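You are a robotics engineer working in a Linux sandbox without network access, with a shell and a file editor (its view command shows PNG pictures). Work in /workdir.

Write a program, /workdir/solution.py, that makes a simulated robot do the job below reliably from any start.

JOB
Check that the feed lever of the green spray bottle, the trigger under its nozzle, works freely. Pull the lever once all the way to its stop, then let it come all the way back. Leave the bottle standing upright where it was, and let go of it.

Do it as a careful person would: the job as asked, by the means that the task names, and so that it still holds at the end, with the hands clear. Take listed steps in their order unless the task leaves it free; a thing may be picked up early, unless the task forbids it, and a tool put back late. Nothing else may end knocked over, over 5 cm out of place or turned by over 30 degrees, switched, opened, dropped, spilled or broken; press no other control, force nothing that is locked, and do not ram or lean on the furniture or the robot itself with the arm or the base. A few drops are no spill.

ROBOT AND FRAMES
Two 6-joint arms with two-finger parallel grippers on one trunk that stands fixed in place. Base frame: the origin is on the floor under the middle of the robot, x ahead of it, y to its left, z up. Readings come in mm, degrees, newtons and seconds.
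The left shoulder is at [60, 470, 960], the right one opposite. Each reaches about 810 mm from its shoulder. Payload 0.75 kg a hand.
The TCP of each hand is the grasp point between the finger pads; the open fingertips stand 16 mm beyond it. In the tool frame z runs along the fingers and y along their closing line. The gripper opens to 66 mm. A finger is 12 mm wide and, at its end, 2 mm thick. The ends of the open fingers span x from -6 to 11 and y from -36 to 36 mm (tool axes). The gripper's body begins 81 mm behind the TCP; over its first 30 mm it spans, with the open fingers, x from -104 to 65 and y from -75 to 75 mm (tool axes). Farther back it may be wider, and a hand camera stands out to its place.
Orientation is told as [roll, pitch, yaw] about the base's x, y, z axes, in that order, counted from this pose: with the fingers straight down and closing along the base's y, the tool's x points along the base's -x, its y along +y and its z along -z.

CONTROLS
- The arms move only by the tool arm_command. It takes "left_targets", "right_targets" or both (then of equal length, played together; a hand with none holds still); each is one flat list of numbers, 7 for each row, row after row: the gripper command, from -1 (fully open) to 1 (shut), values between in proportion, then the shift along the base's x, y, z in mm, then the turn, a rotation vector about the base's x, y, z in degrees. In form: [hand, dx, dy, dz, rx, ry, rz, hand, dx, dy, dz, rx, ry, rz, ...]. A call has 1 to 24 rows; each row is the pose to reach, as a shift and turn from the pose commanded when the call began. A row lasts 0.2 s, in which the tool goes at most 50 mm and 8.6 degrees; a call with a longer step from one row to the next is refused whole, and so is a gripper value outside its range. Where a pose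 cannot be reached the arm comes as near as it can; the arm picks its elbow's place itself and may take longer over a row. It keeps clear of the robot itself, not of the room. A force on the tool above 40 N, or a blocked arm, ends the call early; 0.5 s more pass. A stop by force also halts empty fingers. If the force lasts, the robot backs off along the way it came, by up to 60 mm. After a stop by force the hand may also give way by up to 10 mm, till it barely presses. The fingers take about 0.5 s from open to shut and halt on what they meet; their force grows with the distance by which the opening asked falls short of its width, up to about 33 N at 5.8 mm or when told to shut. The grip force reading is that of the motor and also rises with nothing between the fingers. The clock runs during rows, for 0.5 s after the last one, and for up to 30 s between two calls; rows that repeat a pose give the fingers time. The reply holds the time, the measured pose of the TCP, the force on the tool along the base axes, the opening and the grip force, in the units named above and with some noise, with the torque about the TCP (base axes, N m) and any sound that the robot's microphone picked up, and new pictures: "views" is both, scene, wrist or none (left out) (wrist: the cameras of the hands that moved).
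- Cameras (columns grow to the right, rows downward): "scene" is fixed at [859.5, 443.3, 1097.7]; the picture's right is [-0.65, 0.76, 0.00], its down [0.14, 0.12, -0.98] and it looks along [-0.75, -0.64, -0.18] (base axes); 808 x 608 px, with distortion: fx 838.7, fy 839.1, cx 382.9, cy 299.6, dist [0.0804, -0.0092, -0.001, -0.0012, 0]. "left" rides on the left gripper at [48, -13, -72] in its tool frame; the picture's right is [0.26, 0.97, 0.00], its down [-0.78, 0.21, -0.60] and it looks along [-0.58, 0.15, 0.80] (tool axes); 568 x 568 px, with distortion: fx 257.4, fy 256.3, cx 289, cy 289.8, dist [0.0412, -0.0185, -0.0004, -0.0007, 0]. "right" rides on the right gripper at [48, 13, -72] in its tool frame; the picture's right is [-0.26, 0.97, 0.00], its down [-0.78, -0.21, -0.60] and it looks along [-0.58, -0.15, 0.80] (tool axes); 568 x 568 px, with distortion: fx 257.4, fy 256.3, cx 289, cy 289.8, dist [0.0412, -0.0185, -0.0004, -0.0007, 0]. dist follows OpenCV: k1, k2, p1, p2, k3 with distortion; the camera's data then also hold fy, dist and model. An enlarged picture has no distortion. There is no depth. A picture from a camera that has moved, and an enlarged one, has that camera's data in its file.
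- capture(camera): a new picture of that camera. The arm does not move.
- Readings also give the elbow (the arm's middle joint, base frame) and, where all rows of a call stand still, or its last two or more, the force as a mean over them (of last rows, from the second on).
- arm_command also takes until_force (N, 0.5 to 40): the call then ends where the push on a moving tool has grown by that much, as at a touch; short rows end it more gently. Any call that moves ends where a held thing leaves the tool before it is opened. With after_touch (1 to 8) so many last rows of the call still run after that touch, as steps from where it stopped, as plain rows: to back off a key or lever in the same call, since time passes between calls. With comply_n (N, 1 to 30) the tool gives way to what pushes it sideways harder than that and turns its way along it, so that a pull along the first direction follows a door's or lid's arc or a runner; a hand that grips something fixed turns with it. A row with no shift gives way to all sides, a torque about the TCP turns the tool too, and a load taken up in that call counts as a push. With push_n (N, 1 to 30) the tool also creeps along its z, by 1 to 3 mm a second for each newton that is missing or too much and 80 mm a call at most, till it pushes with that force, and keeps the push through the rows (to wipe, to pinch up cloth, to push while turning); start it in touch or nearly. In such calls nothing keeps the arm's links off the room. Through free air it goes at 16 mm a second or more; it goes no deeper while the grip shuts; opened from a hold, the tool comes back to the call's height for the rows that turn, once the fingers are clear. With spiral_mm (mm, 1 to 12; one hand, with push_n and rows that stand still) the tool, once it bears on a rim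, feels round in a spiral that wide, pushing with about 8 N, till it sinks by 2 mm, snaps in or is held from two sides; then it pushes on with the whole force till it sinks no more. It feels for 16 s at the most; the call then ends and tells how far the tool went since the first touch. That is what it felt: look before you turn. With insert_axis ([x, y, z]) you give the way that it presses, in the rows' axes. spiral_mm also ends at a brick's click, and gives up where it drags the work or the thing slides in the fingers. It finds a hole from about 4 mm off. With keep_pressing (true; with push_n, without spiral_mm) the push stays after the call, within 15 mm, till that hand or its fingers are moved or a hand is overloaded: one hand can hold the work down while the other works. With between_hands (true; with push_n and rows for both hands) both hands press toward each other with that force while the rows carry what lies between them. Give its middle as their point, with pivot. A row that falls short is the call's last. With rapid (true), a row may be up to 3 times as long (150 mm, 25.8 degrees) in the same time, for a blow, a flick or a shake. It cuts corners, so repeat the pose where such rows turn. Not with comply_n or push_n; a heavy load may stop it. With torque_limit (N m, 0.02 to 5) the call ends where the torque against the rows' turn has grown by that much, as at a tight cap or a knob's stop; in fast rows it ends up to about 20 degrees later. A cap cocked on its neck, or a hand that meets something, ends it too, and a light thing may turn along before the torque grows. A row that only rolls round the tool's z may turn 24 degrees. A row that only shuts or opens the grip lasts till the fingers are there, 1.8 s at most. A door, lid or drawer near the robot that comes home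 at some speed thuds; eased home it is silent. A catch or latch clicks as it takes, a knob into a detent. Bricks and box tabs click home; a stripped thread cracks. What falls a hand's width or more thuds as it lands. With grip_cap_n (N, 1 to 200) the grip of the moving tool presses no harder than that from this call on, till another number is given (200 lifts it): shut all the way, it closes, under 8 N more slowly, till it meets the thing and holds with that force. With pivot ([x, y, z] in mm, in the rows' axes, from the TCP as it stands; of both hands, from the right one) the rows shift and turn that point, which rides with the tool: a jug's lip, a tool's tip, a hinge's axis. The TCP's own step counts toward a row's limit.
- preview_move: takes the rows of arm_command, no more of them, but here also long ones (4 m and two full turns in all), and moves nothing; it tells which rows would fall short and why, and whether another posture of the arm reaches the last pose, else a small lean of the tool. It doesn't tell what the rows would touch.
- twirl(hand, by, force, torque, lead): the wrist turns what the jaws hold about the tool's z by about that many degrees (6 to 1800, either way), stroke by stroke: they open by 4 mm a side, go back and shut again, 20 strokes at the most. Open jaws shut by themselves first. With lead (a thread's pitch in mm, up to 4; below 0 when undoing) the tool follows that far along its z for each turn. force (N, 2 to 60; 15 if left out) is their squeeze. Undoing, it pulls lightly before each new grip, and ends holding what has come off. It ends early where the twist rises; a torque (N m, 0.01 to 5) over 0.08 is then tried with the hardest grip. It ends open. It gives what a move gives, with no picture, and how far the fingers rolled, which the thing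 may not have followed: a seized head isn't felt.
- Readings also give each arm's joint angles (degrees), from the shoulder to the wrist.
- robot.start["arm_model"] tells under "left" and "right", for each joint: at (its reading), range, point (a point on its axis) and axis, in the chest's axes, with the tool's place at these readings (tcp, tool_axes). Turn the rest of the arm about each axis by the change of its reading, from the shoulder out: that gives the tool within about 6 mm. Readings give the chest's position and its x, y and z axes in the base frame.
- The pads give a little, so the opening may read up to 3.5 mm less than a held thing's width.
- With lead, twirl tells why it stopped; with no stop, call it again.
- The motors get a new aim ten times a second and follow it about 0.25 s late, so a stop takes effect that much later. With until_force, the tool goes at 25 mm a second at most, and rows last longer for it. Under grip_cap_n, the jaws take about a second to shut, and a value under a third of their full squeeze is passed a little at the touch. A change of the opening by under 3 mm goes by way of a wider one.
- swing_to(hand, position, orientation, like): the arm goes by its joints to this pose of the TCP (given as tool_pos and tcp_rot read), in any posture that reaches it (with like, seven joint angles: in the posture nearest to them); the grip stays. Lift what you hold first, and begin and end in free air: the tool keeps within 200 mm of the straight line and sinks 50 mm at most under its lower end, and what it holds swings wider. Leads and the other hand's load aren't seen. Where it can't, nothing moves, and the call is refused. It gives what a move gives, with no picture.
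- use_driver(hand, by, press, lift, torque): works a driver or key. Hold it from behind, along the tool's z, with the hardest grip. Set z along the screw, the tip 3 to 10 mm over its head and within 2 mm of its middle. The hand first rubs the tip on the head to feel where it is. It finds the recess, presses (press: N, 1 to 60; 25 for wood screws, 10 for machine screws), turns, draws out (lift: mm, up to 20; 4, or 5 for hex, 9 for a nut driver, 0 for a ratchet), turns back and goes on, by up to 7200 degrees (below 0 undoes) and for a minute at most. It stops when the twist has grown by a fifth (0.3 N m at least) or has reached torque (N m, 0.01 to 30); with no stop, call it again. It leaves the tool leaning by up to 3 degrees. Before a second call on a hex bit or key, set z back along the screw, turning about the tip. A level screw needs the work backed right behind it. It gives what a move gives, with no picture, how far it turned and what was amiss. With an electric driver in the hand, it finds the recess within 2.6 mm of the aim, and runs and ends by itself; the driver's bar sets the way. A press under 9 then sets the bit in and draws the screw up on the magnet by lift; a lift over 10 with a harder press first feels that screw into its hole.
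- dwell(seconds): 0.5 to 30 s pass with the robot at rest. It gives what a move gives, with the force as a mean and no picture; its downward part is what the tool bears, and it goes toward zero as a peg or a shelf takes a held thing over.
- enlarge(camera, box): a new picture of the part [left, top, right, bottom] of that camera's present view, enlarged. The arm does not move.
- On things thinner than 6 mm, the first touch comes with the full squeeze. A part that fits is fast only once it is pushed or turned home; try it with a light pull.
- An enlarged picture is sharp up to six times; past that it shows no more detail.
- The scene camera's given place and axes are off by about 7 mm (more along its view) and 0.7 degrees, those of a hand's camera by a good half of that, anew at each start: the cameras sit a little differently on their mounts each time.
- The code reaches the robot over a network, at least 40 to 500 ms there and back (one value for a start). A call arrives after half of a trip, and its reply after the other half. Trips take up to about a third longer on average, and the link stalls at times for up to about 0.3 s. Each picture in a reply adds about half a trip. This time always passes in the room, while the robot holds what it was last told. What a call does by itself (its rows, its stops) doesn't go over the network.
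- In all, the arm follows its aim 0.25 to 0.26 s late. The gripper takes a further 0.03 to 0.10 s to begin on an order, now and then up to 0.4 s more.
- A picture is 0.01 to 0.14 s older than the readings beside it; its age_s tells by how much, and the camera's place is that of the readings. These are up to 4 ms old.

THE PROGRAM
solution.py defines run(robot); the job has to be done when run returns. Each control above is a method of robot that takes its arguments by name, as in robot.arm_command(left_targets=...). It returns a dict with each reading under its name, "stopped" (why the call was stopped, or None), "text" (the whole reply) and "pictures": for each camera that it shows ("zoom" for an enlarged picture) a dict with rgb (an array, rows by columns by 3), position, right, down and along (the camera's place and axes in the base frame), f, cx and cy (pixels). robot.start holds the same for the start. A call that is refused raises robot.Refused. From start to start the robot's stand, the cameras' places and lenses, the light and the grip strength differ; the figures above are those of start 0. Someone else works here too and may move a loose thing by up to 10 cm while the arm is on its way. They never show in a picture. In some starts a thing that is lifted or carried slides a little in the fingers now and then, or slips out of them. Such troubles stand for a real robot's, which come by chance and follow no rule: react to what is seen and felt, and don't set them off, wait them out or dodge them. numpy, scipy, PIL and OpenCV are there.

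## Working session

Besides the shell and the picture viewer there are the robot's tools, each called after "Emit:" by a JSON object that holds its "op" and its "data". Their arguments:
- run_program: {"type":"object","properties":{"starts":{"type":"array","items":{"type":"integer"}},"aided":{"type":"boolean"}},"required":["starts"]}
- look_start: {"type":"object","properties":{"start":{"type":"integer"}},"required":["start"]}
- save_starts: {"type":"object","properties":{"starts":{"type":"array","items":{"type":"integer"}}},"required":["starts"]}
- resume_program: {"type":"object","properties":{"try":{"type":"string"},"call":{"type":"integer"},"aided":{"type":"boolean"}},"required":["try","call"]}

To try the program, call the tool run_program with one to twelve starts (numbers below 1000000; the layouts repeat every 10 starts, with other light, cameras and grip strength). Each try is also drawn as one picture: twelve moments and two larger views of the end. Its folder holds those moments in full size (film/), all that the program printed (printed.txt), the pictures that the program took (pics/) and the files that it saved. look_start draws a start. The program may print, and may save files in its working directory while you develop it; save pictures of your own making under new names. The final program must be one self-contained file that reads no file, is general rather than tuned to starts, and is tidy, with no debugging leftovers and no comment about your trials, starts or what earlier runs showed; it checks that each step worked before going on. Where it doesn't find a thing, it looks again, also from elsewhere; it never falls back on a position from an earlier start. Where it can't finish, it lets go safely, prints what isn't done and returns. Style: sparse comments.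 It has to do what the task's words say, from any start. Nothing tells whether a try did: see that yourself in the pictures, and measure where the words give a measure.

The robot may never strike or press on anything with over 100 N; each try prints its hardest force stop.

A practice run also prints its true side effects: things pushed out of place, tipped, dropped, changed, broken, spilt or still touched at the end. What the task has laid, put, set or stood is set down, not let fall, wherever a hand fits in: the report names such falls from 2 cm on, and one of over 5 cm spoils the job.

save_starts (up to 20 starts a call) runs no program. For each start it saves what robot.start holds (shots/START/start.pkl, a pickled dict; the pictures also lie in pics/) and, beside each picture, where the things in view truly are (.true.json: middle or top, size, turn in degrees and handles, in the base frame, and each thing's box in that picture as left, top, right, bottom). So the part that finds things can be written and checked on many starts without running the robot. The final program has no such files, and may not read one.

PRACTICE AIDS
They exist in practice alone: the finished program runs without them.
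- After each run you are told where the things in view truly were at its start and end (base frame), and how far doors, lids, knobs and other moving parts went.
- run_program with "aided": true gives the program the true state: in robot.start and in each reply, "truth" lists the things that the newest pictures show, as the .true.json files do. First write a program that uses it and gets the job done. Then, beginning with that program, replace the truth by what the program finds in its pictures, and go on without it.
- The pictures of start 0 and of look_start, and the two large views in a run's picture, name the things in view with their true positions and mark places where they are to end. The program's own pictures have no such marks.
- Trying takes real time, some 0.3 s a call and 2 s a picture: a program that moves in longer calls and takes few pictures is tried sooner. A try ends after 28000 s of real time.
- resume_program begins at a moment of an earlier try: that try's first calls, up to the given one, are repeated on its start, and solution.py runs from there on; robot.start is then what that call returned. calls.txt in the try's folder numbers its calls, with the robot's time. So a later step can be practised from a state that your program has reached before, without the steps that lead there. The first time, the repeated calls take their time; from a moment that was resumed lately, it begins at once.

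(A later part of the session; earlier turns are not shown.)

View /workdir/pics/m0.png

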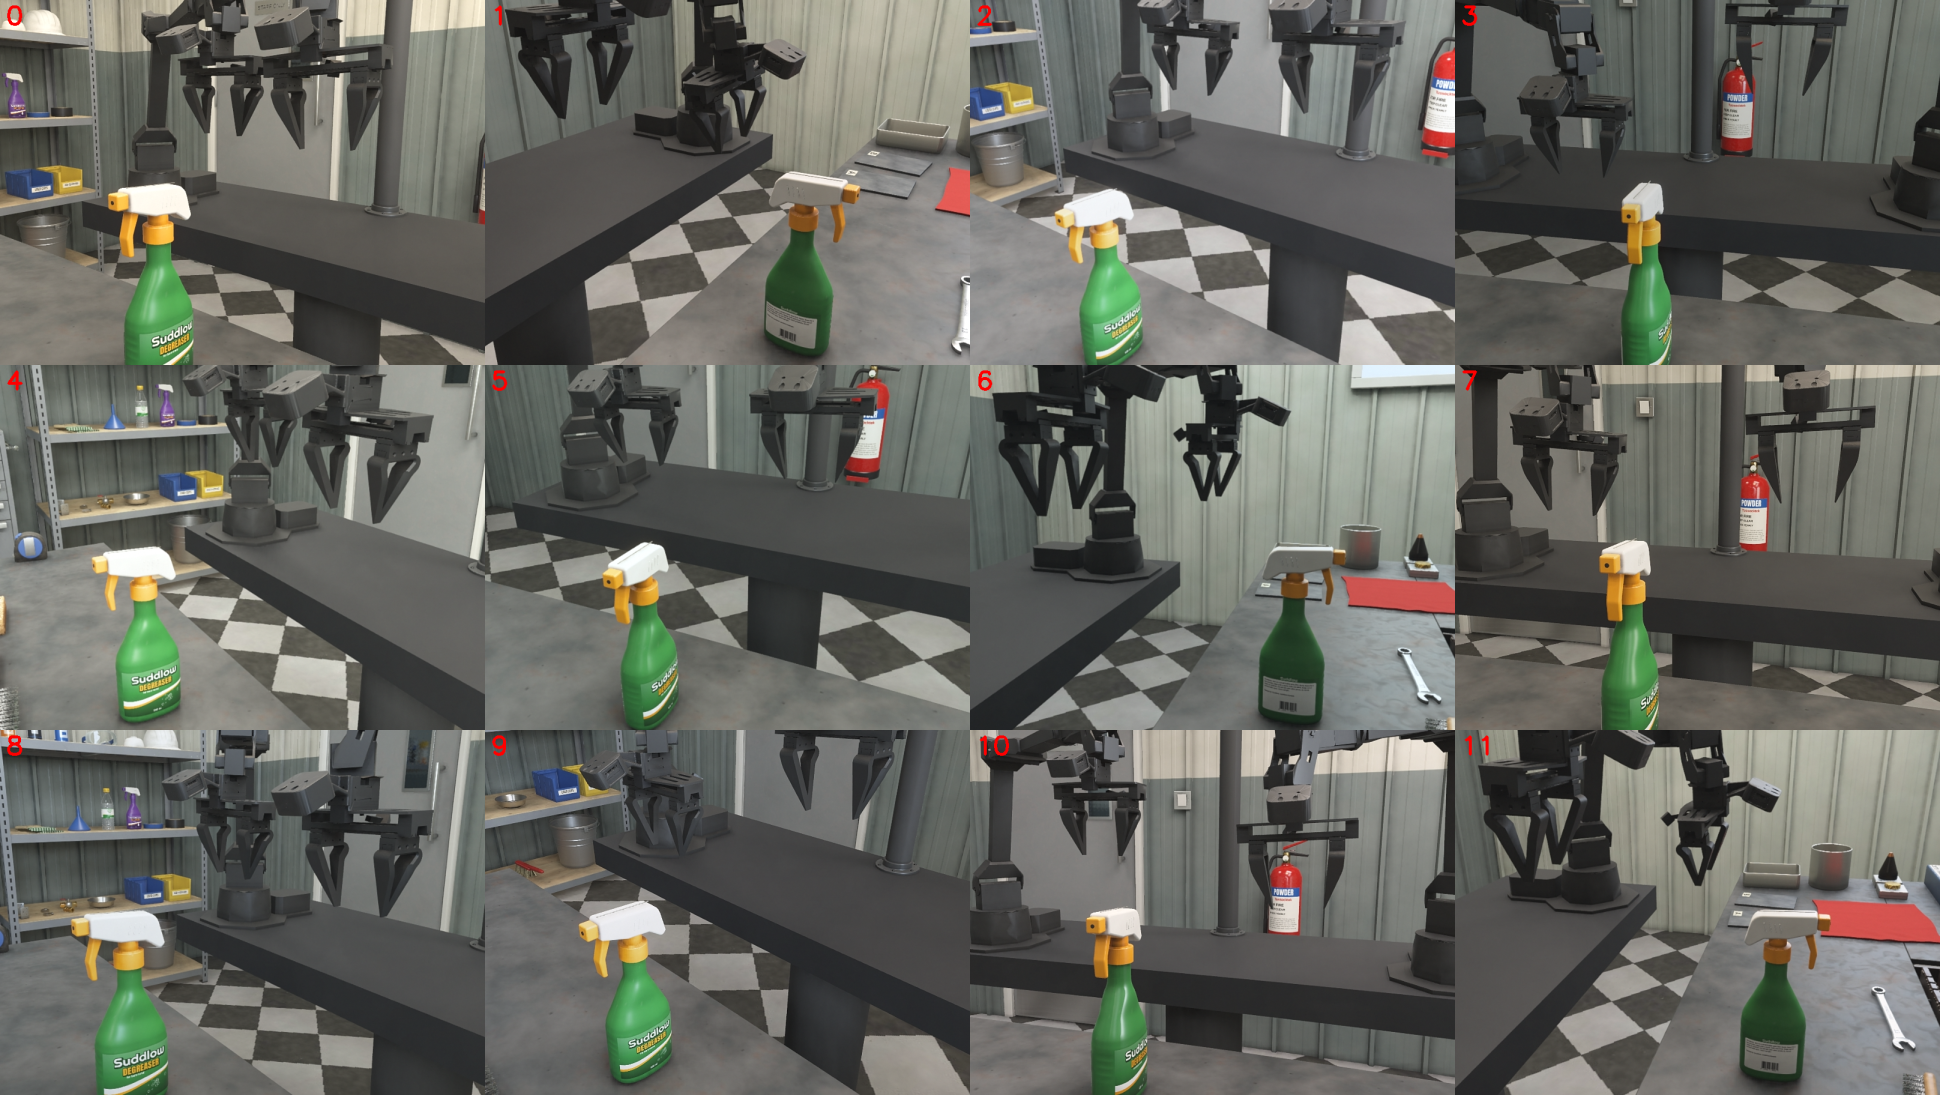

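View /workdir/pics/m1.png

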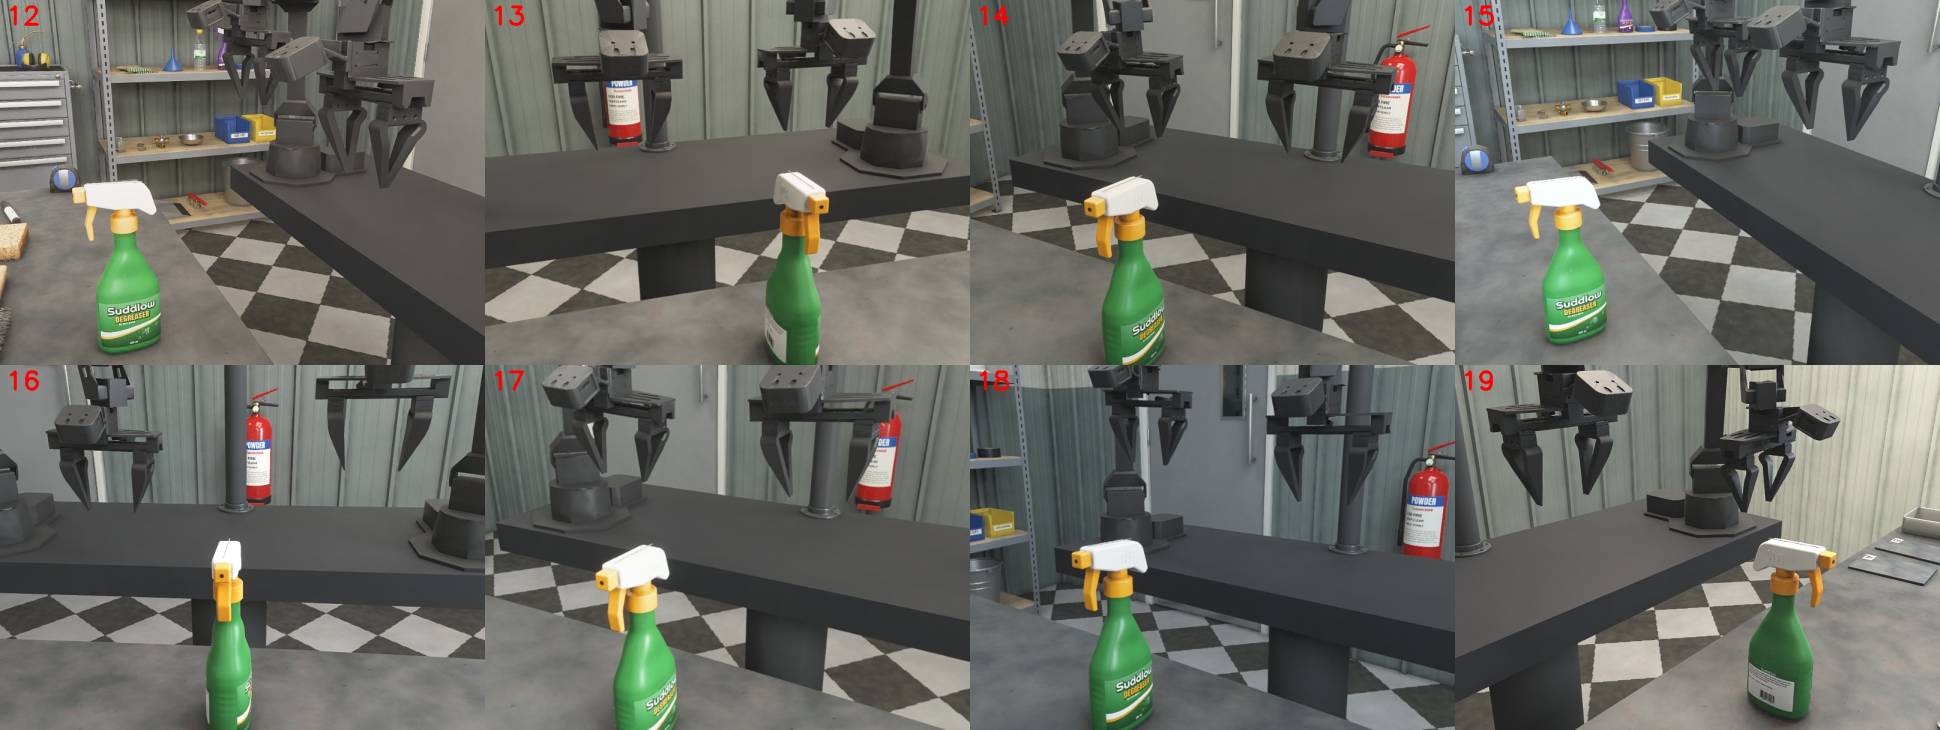

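```bash
cd /workdir; cat > lib0.py <<'E'
import pickle,json,numpy as np,cv2
def load(i): return pickle.load(open(f'shots/{i}/start.pkl','rb'))
def truth(i,c='scene'): return {t['name']:t for t in json.load(open(f'shots/{i}/pics/000_{c}.true.json'))['things']}
def proj(p,P):
    P=np.atleast_2d(np.asarray(P,float))-np.asarray(p['position'])
    z=P@np.asarray(p['along']);x=P@np.asarray(p['right'])/z;y=P@np.asarray(p['down'])/z
    d=p.get('dist')
    if d is not None:
        r=x*x+y*y;k=1+d[0]*r+d[1]*r*r+d[4]*r**3
        x,y=x*k+2*d[2]*x*y+d[3]*(r+2*x*x),y*k+d[2]*(r+2*y*y)+2*d[3]*x*y
    return np.stack([p['cx']+p['f']*x,p['cy']+p.get('fy',p['f'])*y],1)
E
python3 -c "
from lib0 import *
ims=[]
for i in [12,6,11,8]:
    s=load(i);t=truth(i);p=s['pictures']['scene']
    pv=np.array(t['degreaser spray bottle trigger']['pivot'])
    S=6
    xs=np.arange(-90,30,1/S);zs=np.arange(30,-90,-1/S)
    X,Z=np.meshgrid(xs,zs)
    P=np.stack([X+pv[0],0*X+pv[1],Z+pv[2]],-1).reshape(-1,3)
    uv=proj(p,P).reshape(X.shape+(2,)).astype(np.float32)
    im=cv2.remap(p['rgb'][:,:,::-1].copy(),uv[...,0],uv[...,1],cv2.INTER_CUBIC)
    for k in range(0,120,10):
        cv2.line(im,(k*S,0),(k*S,im.shape[0]),(255,0,0),1);cv2.line(im,(0,k*S),(im.shape[1],k*S),(255,0,0),1)
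        cv2.putText(im,str(k-90),(k*S,12),0,.4,(0,0,255),1);cv2.putText(im,str(983+30-k),(0,k*S+12),0,.4,(0,0,255),1)
    ims.append(im)
cv2.imwrite('pics/m0.png',np.vstack([np.hstack(ims[:2]),np.hstack(ims[2:])]))
"
```

```text
(no output)
```

View /workdir/pics/m0.png

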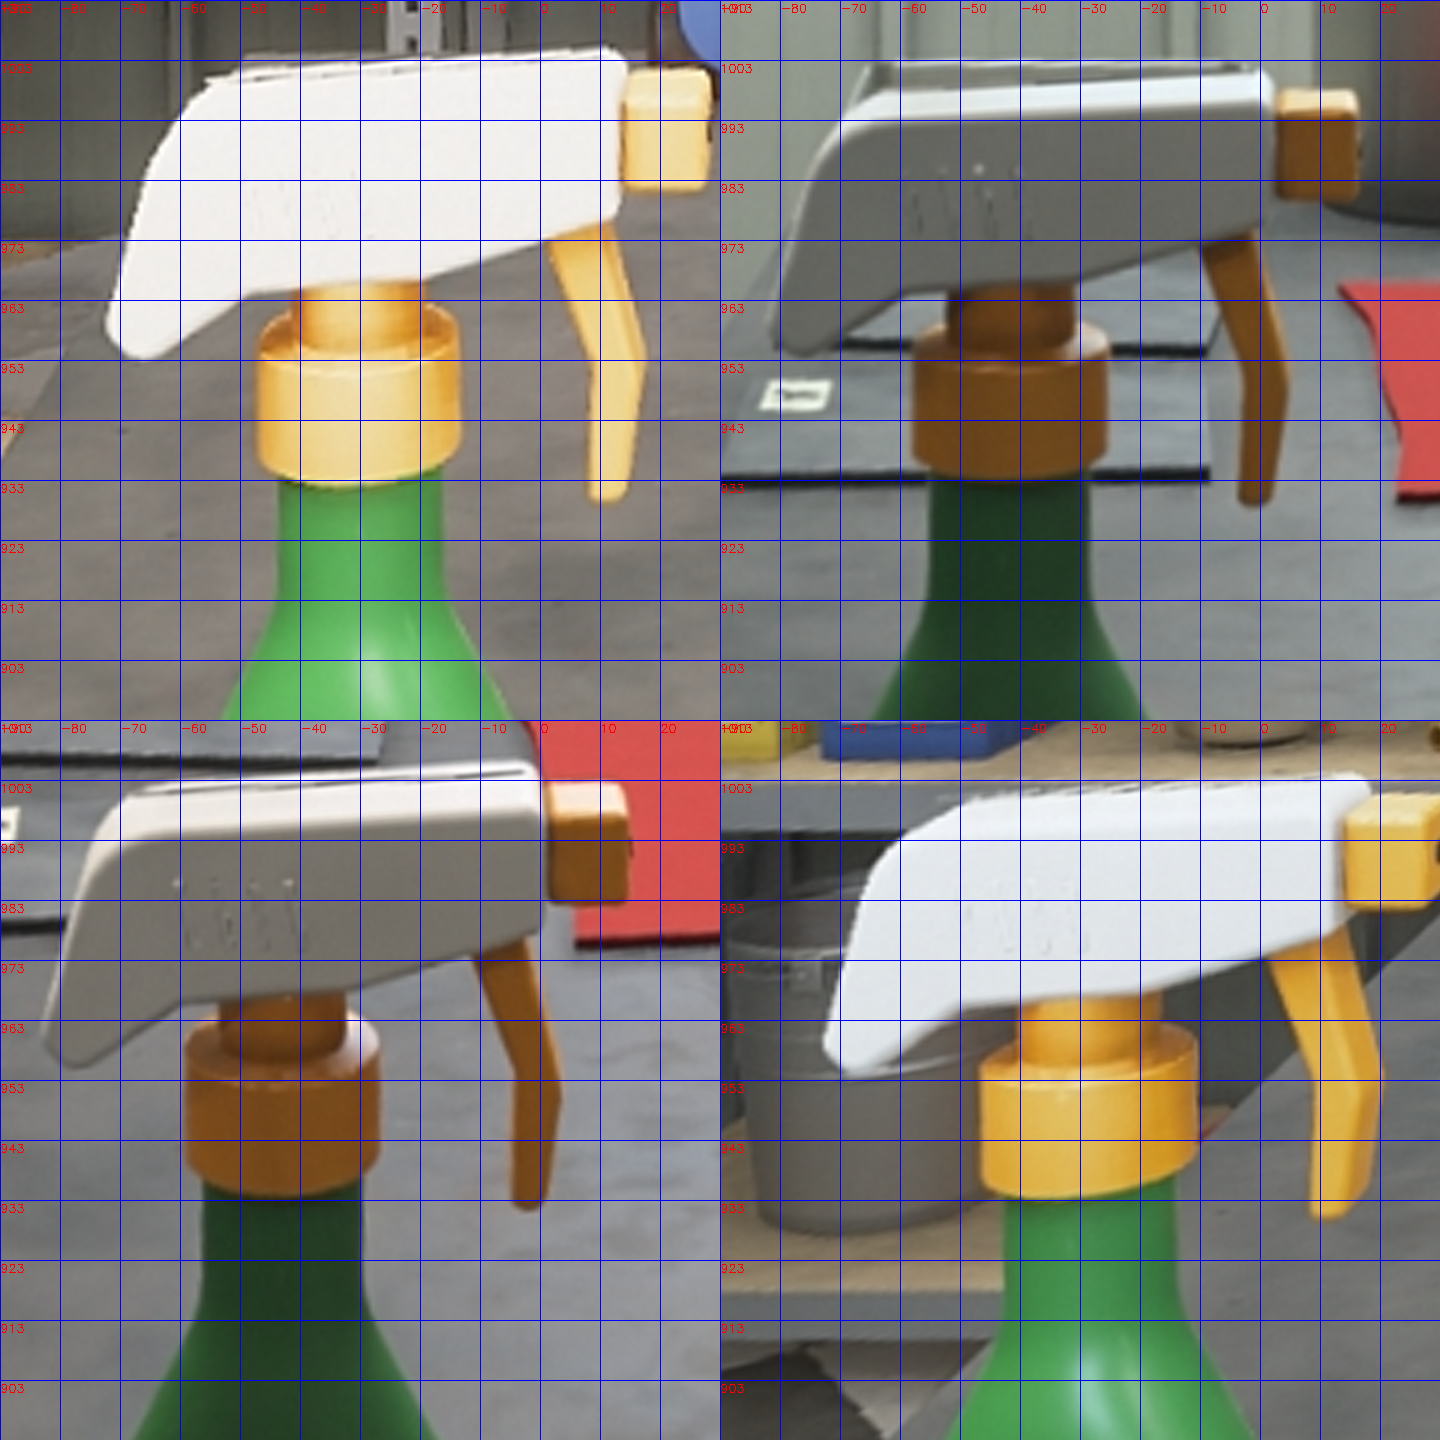

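```bash
cd /workdir; cat >> lib0.py <<'E'
from scipy.spatial.transform import Rotation as Rot
from scipy.optimize import least_squares
def fk(m,q,allp=False):
    R=np.eye(3);t=np.zeros(3);pts=[]
    for a,p,ax,qq in zip(m['at'],m['point'],m['axis'],q):
        ax=np.array(ax);p=np.array(p)
        pts.append(R@p+t)
        if np.linalg.norm(ax)<.5: continue
        r=Rot.from_rotvec(ax/np.linalg.norm(ax)*np.radians(qq-a)).as_matrix()
        t=t+R@(p-r@p);R=R@r
    out=R@np.array(m['tcp'])+t+[0,0,960],R@np.array(m['tool_axes']).T
    return (out,np.array(pts)+[0,0,960]) if allp else out
def ik(m,P,R,q0):
    idx=[0,1,3,4,5,6]
    def f(x):
        q=np.zeros(7);q[idx]=x
        p,r=fk(m,q)
        return np.r_[p-P,200*Rot.from_matrix(r@R.T).as_rotvec()]
    s=least_squares(f,np.array(q0)[idx]);q=np.zeros(7);q[idx]=s.x
    return q,s.cost
E
python3 -c "
from lib0 import *
np.set_printoptions(precision=0,suppress=True,linewidth=150)
s=load(0)
for hand,sg in (('left',1),('right',-1)):
  m=s['arm_model'][hand]
  for up in (1,-1):
    z=np.array([0,-sg,0.]);x=np.array([0,0,up*1.]);R=np.stack([x,np.cross(z,x),z],1)
    q=np.array(m['at']);p0,R0=fk(m,q);P=np.array([525,sg*220,980.])
    rv=Rot.from_matrix(R@R0.T).as_rotvec()
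    print(hand,up)
    for a in np.linspace(0,1,7):
        q,c=ik(m,p0+(P-p0)*a,Rot.from_rotvec(rv*a).as_matrix()@R0,q);print(q,round(c,2))
    for P in ([525,0,940],[670,0,940],[420,0,940],[575,-100*sg,940],[525,300*sg,940]):
        q2,c=ik(m,np.array(P,float),R,q);print('   ',P,q2,round(c,2))
"
python3 -c "
from lib0 import *
ims=[]
for i in [1,2,3,5,6,8]:
    s=load(i)
    ims.append(s['pictures']['left']['rgb'][::-1,::-1,::-1])
cv2.imwrite('pics/m0.png',np.vstack([np.hstack(ims[:3]),np.hstack(ims[3:])]))
"
```

```text
left 1
[51. 13.  0. 76.  0. 93. 51.] 0.0
[39. 14.  0. 77. 16. 90. 50.] 0.0
[29. 18.  0. 79. 32. 88. 50.] 0.0
[20. 22.  0. 81. 48. 87. 49.] 0.0
[13. 27.  0. 84. 63. 86. 50.] 0.0
[ 9. 32.  0. 87. 78. 86. 51.] 0.0
[ 6. 37.  0. 90. 94. 85. 52.] 0.0
    [525, 0, 940] [ 30.  54.   0.  66. 106.  64.  56.] 0.0
    [670, 0, 940] [25. 80.  0. 11. 91. 56. 88.] 1079.43
    [420, 0, 940] [ 37.  40.   0.  95. 118.  65.  39.] 0.0
    [575, -100, 940] [36. 81.  0. 11. 91. 50. 88.] 256.77
    [525, 300, 940] [-4. 42.  0. 91. 88. 93. 47.] 0.0
left -1
[51. 13.  0. 76.  0. 93. 51.] 0.0
[46.  4.  0. 91.  1. 70. 34.] 0.0
[ 38.  -1.   0. 104.  13.  48.   8.] 0.0
[ 28.  -0.   0. 112.  47.  36. -40.] 0.0
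[ 18.   8.   0. 113.  81.  46. -89.] 0.0
[  10.   21.    0.  106.   92.   66. -115.] 0.0
[   6.   37.    0.   90.   94.   85. -128.] 0.0
    [525, 0, 940] [  30.   54.    0.   66.  106.   64. -123.] 0.0
    [670, 0, 940] [ 25.  80.   0.  11.  91.  56. -92.] 1079.83
    [420, 0, 940] [  37.   40.    0.   95.  118.   65. -141.] 0.0
    [575, -100, 940] [ 36.  81.   0.  11.  91.  50. -92.] 256.95
    [525, 300, 940] [  -4.   42.    0.   91.   87.   93. -133.] 0.0
right 1
[61. 21.  0. 62.  0. 97. 61.] 0.0
[48. 18.  0. 71. 16. 89. 60.] 0.0
[36. 18.  0. 78. 33. 84. 56.] 0.0
[25. 21.  0. 83. 49. 83. 53.] 0.0
[17. 26.  0. 86. 64. 83. 50.] 0.0
[10. 31.  0. 88. 79. 84. 50.] 0.0
[ 6. 37.  0. 90. 94. 85. 52.] 0.0
    [525, 0, 940] [ 30.  54.   0.  66. 106.  64.  56.] 0.0
    [670, 0, 940] [25. 80.  0. 11. 91. 56. 88.] 1075.61
    [420, 0, 940] [ 37.  40.   0.  95. 118.  65.  39.] 0.0
    [575, 100, 940] [36. 81.  0. 11. 91. 50. 88.] 254.66
    [525, -300, 940] [-4. 42.  0. 91. 88. 93. 47.] 0.0
right -1
[61. 21.  0. 62.  0. 97. 61.] 0.0
[56.  9.  0. 84. -1. 72. 44.] 0.0
[ 47.   1.   0. 101.   7.  47.  20.] 0.0
[ 35.  -0.   0. 112.  42.  32. -31.] 0.0
[ 22.   7.   0. 114.  83.  42. -89.] 0.0
[  12.   21.    0.  107.   94.   64. -116.] 0.0
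[   6.   37.    0.   90.   94.   85. -128.] 0.0
    [525, 0, 940] [  30.   54.    0.   66.  106.   64. -124.] 0.0
    [670, 0, 940] [ 25.  80.   0.  11.  91.  56. -92.] 1073.81
    [420, 0, 940] [  37.   40.    0.   95.  118.   65. -141.] 0.0
    [575, 100, 940] [ 36.  81.   0.  11.  91.  50. -92.] 253.82
    [525, -300, 940] [  -4.   42.    0.   91.   87.   93. -133.] 0.0
```

View /workdir/pics/m0.png

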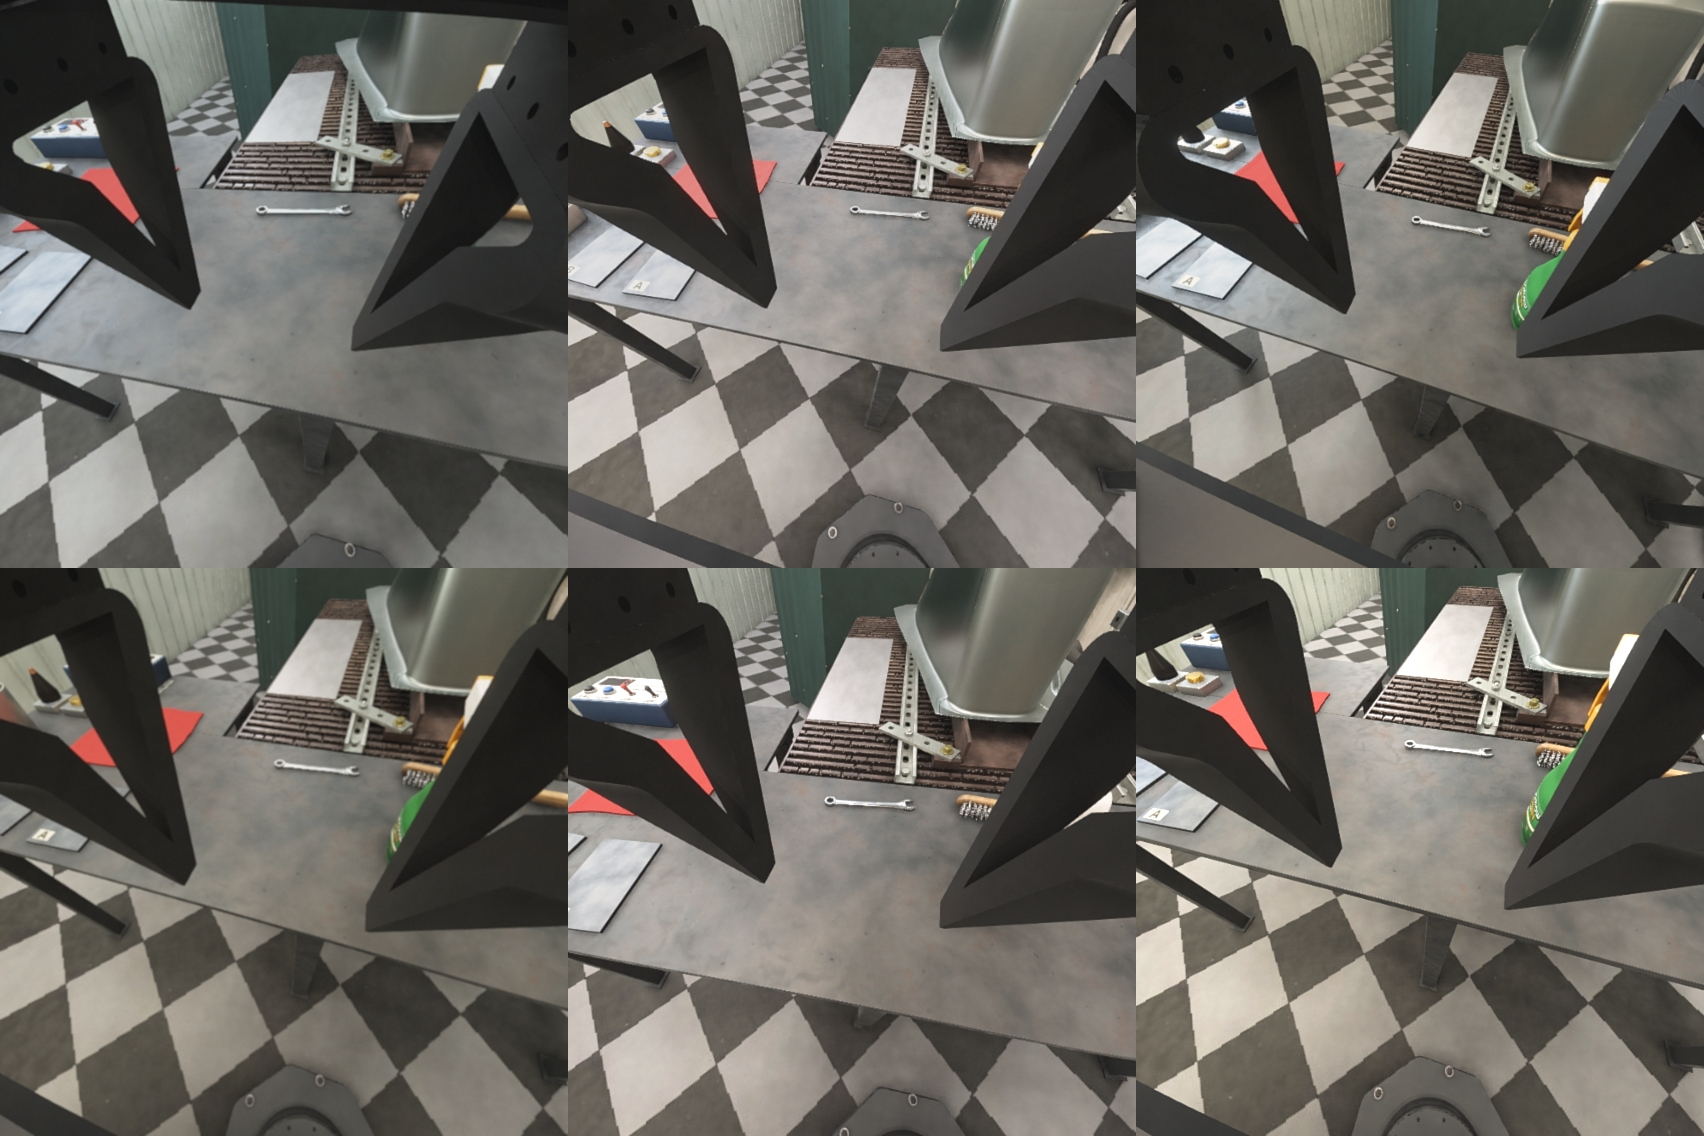

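```bash
cd /workdir; cat > solution.py <<'E'
import numpy as np, pickle
from scipy.spatial.transform import Rotation as Rot
np.set_printoptions(precision=1,suppress=True,linewidth=170)
R0=np.diag([-1.,1,-1])
LOG=[]
def pose(r,h):
    return np.array(r[h+'_tool_pos']),Rot.from_euler('xyz',r[h+'_tcp_rot'],degrees=True).as_matrix()@R0
def run(robot):
    h='left'
    st=robot.start
    T={t['name']:t for t in st['truth']} if isinstance(st['truth'],list) else {t['name']:t for t in st['truth']['things']}
    pv=np.array(T['degreaser spray bottle trigger']['pivot'])
    cp,cR=pose(st,h)
    cmd=[cp,cR]
    def log(tag,r):
        p,R=pose(r,h)
        print(tag,r['time_s'],'p',p,'err',p-cmd[0],Rot.from_matrix(R@cmd[1].T).as_rotvec(degrees=True),'F',r[h+'_force'],r[h+'_finger_gap'],r[h+'_gripper_force'],r['stopped'],r[h+'_joint angles'])
    def move(P,R,g=-1,step=30,views='none'):
        d=P-cmd[0];rv=Rot.from_matrix(R@cmd[1].T).as_rotvec(degrees=True)
        n=int(max(1,np.ceil(np.linalg.norm(d)/step),np.ceil(np.linalg.norm(rv)/7)))
        rows=[]
        for i in range(1,n+1): rows+=[g,*(d*i/n),*(rv*i/n)]
        r=robot.arm_command(**{h+'_targets':[float(v) for v in rows]},views=views)
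        cmd[0],cmd[1]=P.copy(),R
        log('move',r)
        return r
    def snap(tag,zoom=False):
        r=robot.capture(camera=h);LOG.append((tag,r))
        if zoom:
            LOG.append((tag+'z',robot.enlarge(camera=h,box=[142,120,426,404])))
    z=np.array([0,-1.,0]);x=np.array([0,0,1.]);R=np.stack([x,np.cross(z,x),z],1)
    C=pv+[-22,0,-45]
    r=move(C+[-60,230,60],R)
    print(r['text'])
    snap('a')
    move(C+[0,150,10],R);snap('b')
    LOG.append(('s',robot.capture(camera='scene')))
    move(C+[0,90,10],R);snap('c',True)
    move(C+[0,60,10],R);snap('d',True)
    LOG.append(('s',robot.capture(camera='scene')))
    for ax in (0,2):
      for s in [1,1,1,1,1,1,-1,-1,-1,-1,-1,-1,-1,-1,1,1]:
        d=np.zeros(3);d[ax]=s
        move(cmd[0]+d,R)
    for g in (-.5,0,.5,1):
        move(cmd[0],R,g);snap('g%s'%g)
    move(cmd[0],R,-1)
    print(LOG[1][1].keys(),LOG[1][1]['text'])
    print({k:v for k,v in LOG[4][1]['pictures']['zoom'].items() if k!='rgb'})
    pickle.dump(LOG,open('log.pkl','wb'))
E
```

```text
(no output)
```

Emit:
{"op": "run_program", "data": {"starts": [0], "aided": true}}

```text
start 0: the program ran to its end; ended at 51 s after 53 calls; force stops 0; side effects: none; picture: runs/002_start0/film.png
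truly, at the start (base frame, mm): degreaser spray bottle trigger middle [549.0, 50.0, 960.0], turned to -0.0 degrees (shut 0.0, open 20.0); degreaser spray bottle middle [519.0, 50.0, 892.0], turned 180.0 degrees; spanner middle [680.0, 220.0, 784.0], turned -84.0 degrees
truly, at the end (base frame, mm): degreaser spray bottle trigger middle [549.0, 50.0, 960.0], turned to -0.0 degrees (shut 0.0, open 20.0); degreaser spray bottle middle [519.0, 50.0, 892.0], turned 180.0 degrees; spanner middle [680.0, 220.0, 784.0], turned -84.0 degrees; wire brush middle [675.0, -69.0, 794.0], turned 83.0 degrees; near left strap middle [877.0, 134.0, 805.0], turned to 0.0 degrees (shut 0.0, open 50.0)
truly, parts that move: degreaser spray bottle trigger turns from 0 (shut) to 20 (open) degrees: -0 at the start, -0 to -0 on the way, -0 at the end; near left strap turns from 0 (shut) to 50 (open) degrees: 0 at the start, 0 to 0 on the way, 0 at the end
2, 0.2, -2.9] 66.0 0.1 None [19.2, 43.9, 0.0, 84.8, 101.6, 73.5, 51.8]
move 33.8 p [521.  110.7 941.6] err [ -2.    0.7 -11.4] [1.6 1.9 0.8] F [-1.0, 0.8, -2.4] 66.0 0.0 None [19.2, 43.9, 0.0, 84.8, 101.6, 73.5, 51.8]
move 34.7 p [521.  110.7 941.8] err [ -2.    0.7 -10.2] [1.6 1.9 0.8] F [-1.6, 1.0, -3.4] 66.0 0.0 None [19.2, 43.9, 0.0, 84.8, 101.6, 73.5, 51.8]
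move 35.7 p [521.1 110.6 941.9] err [-1.9  0.6 -9.1] [1.6 1.8 0.8] F [4.1, -1.6, -2.1] 66.0 0.1 None [19.2, 43.9, 0.0, 84.8, 101.6, 73.5, 51.7]
move 36.7 p [521.1 110.7 941.9] err [-1.9  0.7 -8.1] [1.6 1.6 0.8] F [3.1, -1.2, -0.3] 66.0 0.0 None [19.2, 43.9, 0.0, 84.8, 101.6, 73.5, 51.5]
move 37.6 p [521.1 110.7 941.9] err [-1.9  0.7 -7.1] [1.6 1.5 0.8] F [2.5, -1.2, 0.0] 66.0 0.1 None [19.2, 43.9, 0.0, 84.8, 101.6, 73.5, 51.4]
move 38.6 p [521.  110.7 941.8] err [-2.   0.7 -6.2] [1.6 1.4 0.8] F [2.4, -0.6, 0.5] 66.0 0.1 None [19.2, 43.9, 0.0, 84.8, 101.6, 73.5, 51.3]
move 39.6 p [521.  110.7 941.8] err [-2.   0.7 -5.2] [1.6 1.4 0.8] F [-5.2, 2.8, 1.1] 66.0 0.1 None [19.2, 43.9, 0.0, 84.8, 101.6, 73.5, 51.3]
move 40.6 p [521.1 110.7 941.9] err [-1.9  0.7 -4.1] [1.6 1.3 0.8] F [-5.7, 2.4, 1.5] 66.0 0.2 None [19.2, 43.9, 0.0, 84.8, 101.6, 73.5, 51.2]
move 41.5 p [521.1 110.6 941.9] err [-1.9  0.6 -5.1] [1.6 1.3 0.8] F [-5.6, 1.5, 2.0] 66.0 0.0 None [19.2, 43.9, 0.0, 84.8, 101.6, 73.5, 51.2]
move 42.5 p [521.2 110.6 942. ] err [-1.8  0.6 -6. ] [1.6 1.3 0.9] F [1.9, -0.7, 0.7] 66.0 0.0 None [19.2, 43.9, 0.0, 84.8, 101.6, 73.5, 51.2]
move 43.7 p [521.2 110.6 942. ] err [-1.8  0.6 -6. ] [1.6 1.3 0.9] F [-2.5, -0.4, 0.8] 49.8 0.1 None [19.2, 43.9, 0.0, 84.8, 101.6, 73.5, 51.2]
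move 45.2 p [521.2 110.7 942. ] err [-1.8  0.7 -6. ] [1.6 1.3 0.8] F [-2.1, 0.6, 0.5] 33.0 0.1 None [19.2, 43.9, 0.0, 84.7, 101.6, 73.5, 51.2]
move 46.8 p [521.2 110.7 942.1] err [-1.8  0.7 -5.9] [1.6 1.2 0.8] F [-3.0, 0.1, -0.3] 17.2 0.1 None [19.2, 43.9, 0.0, 84.7, 101.6, 73.5, 51.2]
move 48.4 p [521.2 110.9 942.5] err [-1.8  0.9 -5.5] [1.6 1.2 0.8] F [-1.9, 1.4, 1.0] 0.0 25.9 None [19.2, 43.9, 0.0, 84.7, 101.6, 73.5, 51.2]
move 50.6 p [521.2 111.  942.6] err [-1.8  1.  -5.4] [1.6 1.2 0.8] F [-3.3, -1.0, 0.5] 66.1 0.0 None [19.2, 43.9, 0.0, 84.7, 101.6, 73.6, 51.2]
dict_keys(['stopped', 'text', 'taken', 'truth', 'pictures']) taken
{'position': array([531.8, 213.5, 999.7]), 'right': array([-1. , -0. ,  0.3]), 'down': array([-0.2,  0.6, -0.8]), 'along': array([-0.2, -0.8, -0.6]), 'f': 518.5, 'cx': 293.4, 'cy': 338.5, 'age_s': 0.034}
```

```bash
cd /workdir; ls -R runs/002_start0 | head -70; cat runs/002_start0/printed.txt | cut -c1-200; cat runs/002_start0/pics/*004*.json | head -c 1500
```

```text
runs/002_start0:
calls.txt
film
film.png
log.pkl
pics
printed.txt
solution.py

runs/002_start0/film:
00_0s.png
01_6s.png
02_7s.png
03_11s.png
04_16s.png
05_22s.png
06_28s.png
07_34s.png
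08_40s.png
09_45s.png
10_51s.png
11_51s.png

runs/002_start0/pics:
000_left.json
000_left.png
000_right.json
000_right.png
000_scene.json
000_scene.png
002_left.json
002_left.png
005_left.json
005_left.png
006_scene.json
006_scene.png
008_left.json
008_left.png
009_zoom.json
009_zoom.png
011_left.json
011_left.png
012_zoom.json
012_zoom.png
013_scene.json
013_scene.png
052_left.json
052_left.png
055_left.json
055_left.png
057_left.json
057_left.png
059_left.json
059_left.png
move 4.3 p [ 462.   279.3 1003.9] err [-1.  -0.7  5.9] [ 1.7 -0.2  0.5] F [2.2, -0.9, 4.9] 66.0 0.2 None [-1.3, 24.1, 0.0, 107.7, 88.2, 89.5, 47.9]
time_s: 4.3
left_tool_pos: [462.0, 279.3, 1003.9]
left_tcp_rot: [-8.2, 88.3, 82.3]
left_force: [2.2, -0.9, 4.9]
left_torque: [0.38, -0.03, 0.28]
left_finger_gap: 66.0
left_gripper_force: 0.2
left_joint angles: [-1.3, 24.1, 0.0, 107.7, 88.2, 89.5, 47.9]
left_elbow: [237.7, 473.9, 1209.5]
right_tool_pos: [281.7, -68.6, 1053.9]
right_tcp_rot: [-0.6, 0.5, 0.1]
right_force: [-2.1, -2.1, -1.4]
right_torque: [0.0, -0.1, -0.02]
right_finger_gap: 66.1
right_gripper_force: 0.1
right_joint angles: [61.0, 21.0, 0.0, 62.3, 0.2, 97.4, 60.9]
right_elbow: [140.5, -327.7, 1221.1]
left joints allow a turn about the tool's z of: [220.0, -120.0]
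chest position: [0.0, -0.2, 960.0]
chest axes: [[1.0, 0.0, 0.0], [0.0, 1.0, 0.0], [0.0, 0.0, 1.0]]
move 6.3 p [518.5 201.8 950.1] err [-4.5  1.8  2.1] [1.4 0.8 0.6] F [-14.5, 3.0, 4.5] 66.0 0.1 None [8.5, 39.5, 0.0, 91.9, 95.0, 82.3, 49.0]
move 8.4 p [519.8 141.7 949.7] err [-3.2  1.7  1.7] [1.4 0.7 0.6] F [-11.8, 5.2, 4.0] 66.0 0.0 None [15.7, 41.5, 0.0, 87.8, 99.4, 76.6, 50.4]
move 10.2 p [519.5 113.  948.4] err [-3.5  3.   0.4] [1.4 0.7 0.7] F [-17.3, 6.8, 4.4] 66.0 0.0 None [19.0, 42.9, 0.0, 85.4, 101.4, 73.8, 51.0]
move 12.4 p [520.8 111.9 949.4] err [-3.2  1.9  1.4] [1.3 0.7 0.8] F [-15.6, 7.2, 4.3] 66.0 0.1 None [19.1, 43.0, 0.0, 85.0, 101.5, 73.7, 51.2]
move 13.4 p [521.3 111.6 948.9] err [-3.7  1.6  0.9] [1.3 0.7 0.8] F [-16.2, 6.9, 4.4] 66.0 0.1 None [19.1, 43.2, 0.0, 84.8, 101.5, 73.6, 51.2]
move 14.3 p [522.5 111.2 948.5] err [-3.5  1.2  0.5] [1.3 0.8 0.8] F [-16.7, 6.4, 5.3] 66.0 0.0 None [19.1, 43.4, 0.0, 84.4, 101.5, 73.6, 51.5]
move 15.3 p [523.2 111.  949.2] err [-3.8  1.   1.2] [1.2 0.7 0.8] F [-16.6, 6.0, 4.1] 66.0 0.1 None [19.1, 43.5, 0.0, 84.2, 101.5, 73.6, 51.6]
move 16.3 p [524.8 110.4 948.7] err [-3.2  0.4  0.7] [1.3 0.8 0.8] F [-16.0, 5.9, 5.0] 66.0 0.1 None [19.1, 43.8, 0.0, 83.7, 101.4, 73.6, 51.8]
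move 17.3 p [525.5 110.2 949.3] err [-3.5  0.2  1.3] [1.2 0.7 0.8] F [-16.5, 6.6, 4.7] 66.0 0.1 None [19.1, 43.9, 0.0, 83.3, 101.3, 73.6, 52.1]
move 18.2 p [525.7 110.2 949.3] err [-2.3  0.2  1.3] [1.2 0.7 0.7] F [-5.9, 1.3, 4.2] 66.0 0.0 None [19.1, 43.9, 0.0, 83.3, 101.3, 73.6, 52.1]
move 19.2 p [525.7 110.3 949.1] err [-1.3  0.3  1.1] [1.2 0.7 0.8] F [-1.8, 0.6, 4.5] 66.0 0.0 None [19.1, 43.9, 0.0, 83.3, 101.3, 73.6, 52.1]
move 20.2 p [525.3 110.5 947.9] err [-0.7  0.5 -0.1] [1.3 0.7 0.7] F [5.5, -1.6, 2.0] 66.0 0.1 None [19.1, 44.0, 0.0, 83.4, 101.3, 73.6, 51.8]
move 21.1 p [524.6 110.7 946.8] err [-0.4  0.7 -1.2] [1.4 0.8 0.7] F [6.3, -2.1, 1.3] 66.0 0.1 None [19.1, 44.0, 0.0, 83.6, 101.3, 73.6, 51.7]
move 22.1 p [523.4 111.1 944.8] err [-0.6  1.1 -3.2] [1.5 1.  0.8] F [8.5, -2.4, -0.9] 66.0 0.0 None [19.1, 44.0, 0.0, 84.0, 101.4, 73.6, 51.6]
move 23.1 p [522.6 111.2 943. ] err [-0.4  1.2 -5. ] [1.6 1.2 0.9] F [9.4, -2.6, -0.6] 66.0 0.0 None [19.1, 44.0, 0.0, 84.4, 101.4, 73.6, 51.4]
move 24.1 p [521.7 111.7 941.5] err [-0.3  1.7 -6.5] [1.5 1.3 0.8] F [10.1, -2.5, -1.0] 66.0 0.2 None [19.1, 44.0, 0.0, 84.7, 101.5, 73.6, 51.2]
move 25.0 p [521.  110.8 941.2] err [ 0.   0.8 -6.8] [1.6 1.4 0.8] F [9.9, -2.3, -2.1] 66.0 0.1 None [19.2, 44.0, 0.0, 84.8, 101.6, 73.6, 51.1]
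move 26.0 p [520.6 110.6 941. ] err [-1.4  0.6 -7. ] [1.5 1.4 0.8] F [7.0, -1.8, -0.5] 66.0 0.0 None [19.2, 44.0, 0.0, 84.9, 101.7, 73.6, 51.1]
move 27.0 p [520.6 110.6 941. ] err [-2.4  0.6 -7. ] [1.5 1.4 0.8] F [-3.5, 2.5, -0.1] 66.0 0.0 None [19.2, 44.0, 0.0, 84.9, 101.7, 73.5, 51.1]
move 27.9 p [520.7 110.6 941.1] err [-2.3  0.6 -7.9] [1.6 1.7 0.9] F [-6.2, 1.8, -0.3] 66.0 0.0 None [19.2, 44.0, 0.0, 84.9, 101.7, 73.5, 51.3]
move 28.9 p [520.8 110.6 941.3] err [-2.2  0.6 -8.7] [1.5 1.6 0.8] F [-7.0, 2.0, -0.8] 66.0 0.1 None [19.2, 43.9, 0.0, 84.8, 101.7, 73.5, 51.3]
move 29.9 p [520.9 110.6 941.5] err [-2.1  0.6 -9.5] [1.5 1.6 0.8] F [4.4, -1.0, -3.6] 66.0 0.1 None [19.2, 43.9, 0.0, 84.8, 101.7, 73.5, 51.3]
move 30.9 p [520.9 110.6 941.5] err [ -2.1   0.6 -10.5] [1.6 1.7 0.9] F [5.1, -1.4, -3.7] 66.0 0.1 None [19.2, 43.9, 0.0, 84.8, 101.7, 73.5, 51.4]
move 31.8 p [520.8 110.6 941.5] err [ -2.2   0.6 -11.5] [1.6 1.8 0.8] F [4.9, -1.9, -4.9] 66.0 0.1 None [19.2, 43.9, 0.0, 84.8, 101.6, 73.5, 51.6]
move 32.8 p [520.8 110.6 941.6] err [ -2.2   0.6 -12.4] [1.6 2.  0.9] F [0.2, 0.2, -2.9] 66.0 0.1 None [19.2, 43.9, 0.0, 84.8, 101.6, 73.5, 51.8]
move 33.8 p [521.  110.7 941.6] err [ -2.    0.7 -11.4] [1.6 1.9 0.8] F [-1.0, 0.8, -2.4] 66.0 0.0 None [19.2, 43.9, 0.0, 84.8, 101.6, 73.5, 51.8]
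move 34.7 p [521.  110.7 941.8] err [ -2.    0.7 -10.2] [1.6 1.9 0.8] F [-1.6, 1.0, -3.4] 66.0 0.0 None [19.2, 43.9, 0.0, 84.8, 101.6, 73.5, 51.8]
move 35.7 p [521.1 110.6 941.9] err [-1.9  0.6 -9.1] [1.6 1.8 0.8] F [4.1, -1.6, -2.1] 66.0 0.1 None [19.2, 43.9, 0.0, 84.8, 101.6, 73.5, 51.7]
move 36.7 p [521.1 110.7 941.9] err [-1.9  0.7 -8.1] [1.6 1.6 0.8] F [3.1, -1.2, -0.3] 66.0 0.0 None [19.2, 43.9, 0.0, 84.8, 101.6, 73.5, 51.5]
move 37.6 p [521.1 110.7 941.9] err [-1.9  0.7 -7.1] [1.6 1.5 0.8] F [2.5, -1.2, 0.0] 66.0 0.1 None [19.2, 43.9, 0.0, 84.8, 101.6, 73.5, 51.4]
move 38.6 p [521.  110.7 941.8] err [-2.   0.7 -6.2] [1.6 1.4 0.8] F [2.4, -0.6, 0.5] 66.0 0.1 None [19.2, 43.9, 0.0, 84.8, 101.6, 73.5, 51.3]
move 39.6 p [521.  110.7 941.8] err [-2.   0.7 -5.2] [1.6 1.4 0.8] F [-5.2, 2.8, 1.1] 66.0 0.1 None [19.2, 43.9, 0.0, 84.8, 101.6, 73.5, 51.3]
move 40.6 p [521.1 110.7 941.9] err [-1.9  0.7 -4.1] [1.6 1.3 0.8] F [-5.7, 2.4, 1.5] 66.0 0.2 None [19.2, 43.9, 0.0, 84.8, 101.6, 73.5, 51.2]
move 41.5 p [521.1 110.6 941.9] err [-1.9  0.6 -5.1] [1.6 1.3 0.8] F [-5.6, 1.5, 2.0] 66.0 0.0 None [19.2, 43.9, 0.0, 84.8, 101.6, 73.5, 51.2]
move 42.5 p [521.2 110.6 942. ] err [-1.8  0.6 -6. ] [1.6 1.3 0.9] F [1.9, -0.7, 0.7] 66.0 0.0 None [19.2, 43.9, 0.0, 84.8, 101.6, 73.5, 51.2]
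move 43.7 p [521.2 110.6 942. ] err [-1.8  0.6 -6. ] [1.6 1.3 0.9] F [-2.5, -0.4, 0.8] 49.8 0.1 None [19.2, 43.9, 0.0, 84.8, 101.6, 73.5, 51.2]
move 45.2 p [521.2 110.7 942. ] err [-1.8  0.7 -6. ] [1.6 1.3 0.8] F [-2.1, 0.6, 0.5] 33.0 0.1 None [19.2, 43.9, 0.0, 84.7, 101.6, 73.5, 51.2]
move 46.8 p [521.2 110.7 942.1] err [-1.8  0.7 -5.9] [1.6 1.2 0.8] F [-3.0, 0.1, -0.3] 17.2 0.1 None [19.2, 43.9, 0.0, 84.7, 101.6, 73.5, 51.2]
move 48.4 p [521.2 110.9 942.5] err [-1.8  0.9 -5.5] [1.6 1.2 0.8] F [-1.9, 1.4, 1.0] 0.0 25.9 None [19.2, 43.9, 0.0, 84.7, 101.6, 73.5, 51.2]
move 50.6 p [521.2 111.  942.6] err [-1.8  1.  -5.4] [1.6 1.2 0.8] F [-3.3, -1.0, 0.5] 66.1 0.0 None [19.2, 43.9, 0.0, 84.7, 101.6, 73.6, 51.2]
dict_keys(['stopped', 'text', 'taken', 'truth', 'pictures']) taken
{'position': array([531.8, 213.5, 999.7]), 'right': array([-1. , -0. ,  0.3]), 'down': array([-0.2,  0.6, -0.8]), 'along': array([-0.2, -0.8, -0.6]), 'f': 518.5, 'cx': 293.4, 'cy': 338.5, 'age_s': 0.0cat: 'runs/002_start0/pics/*004*.json': No such file or directory
```

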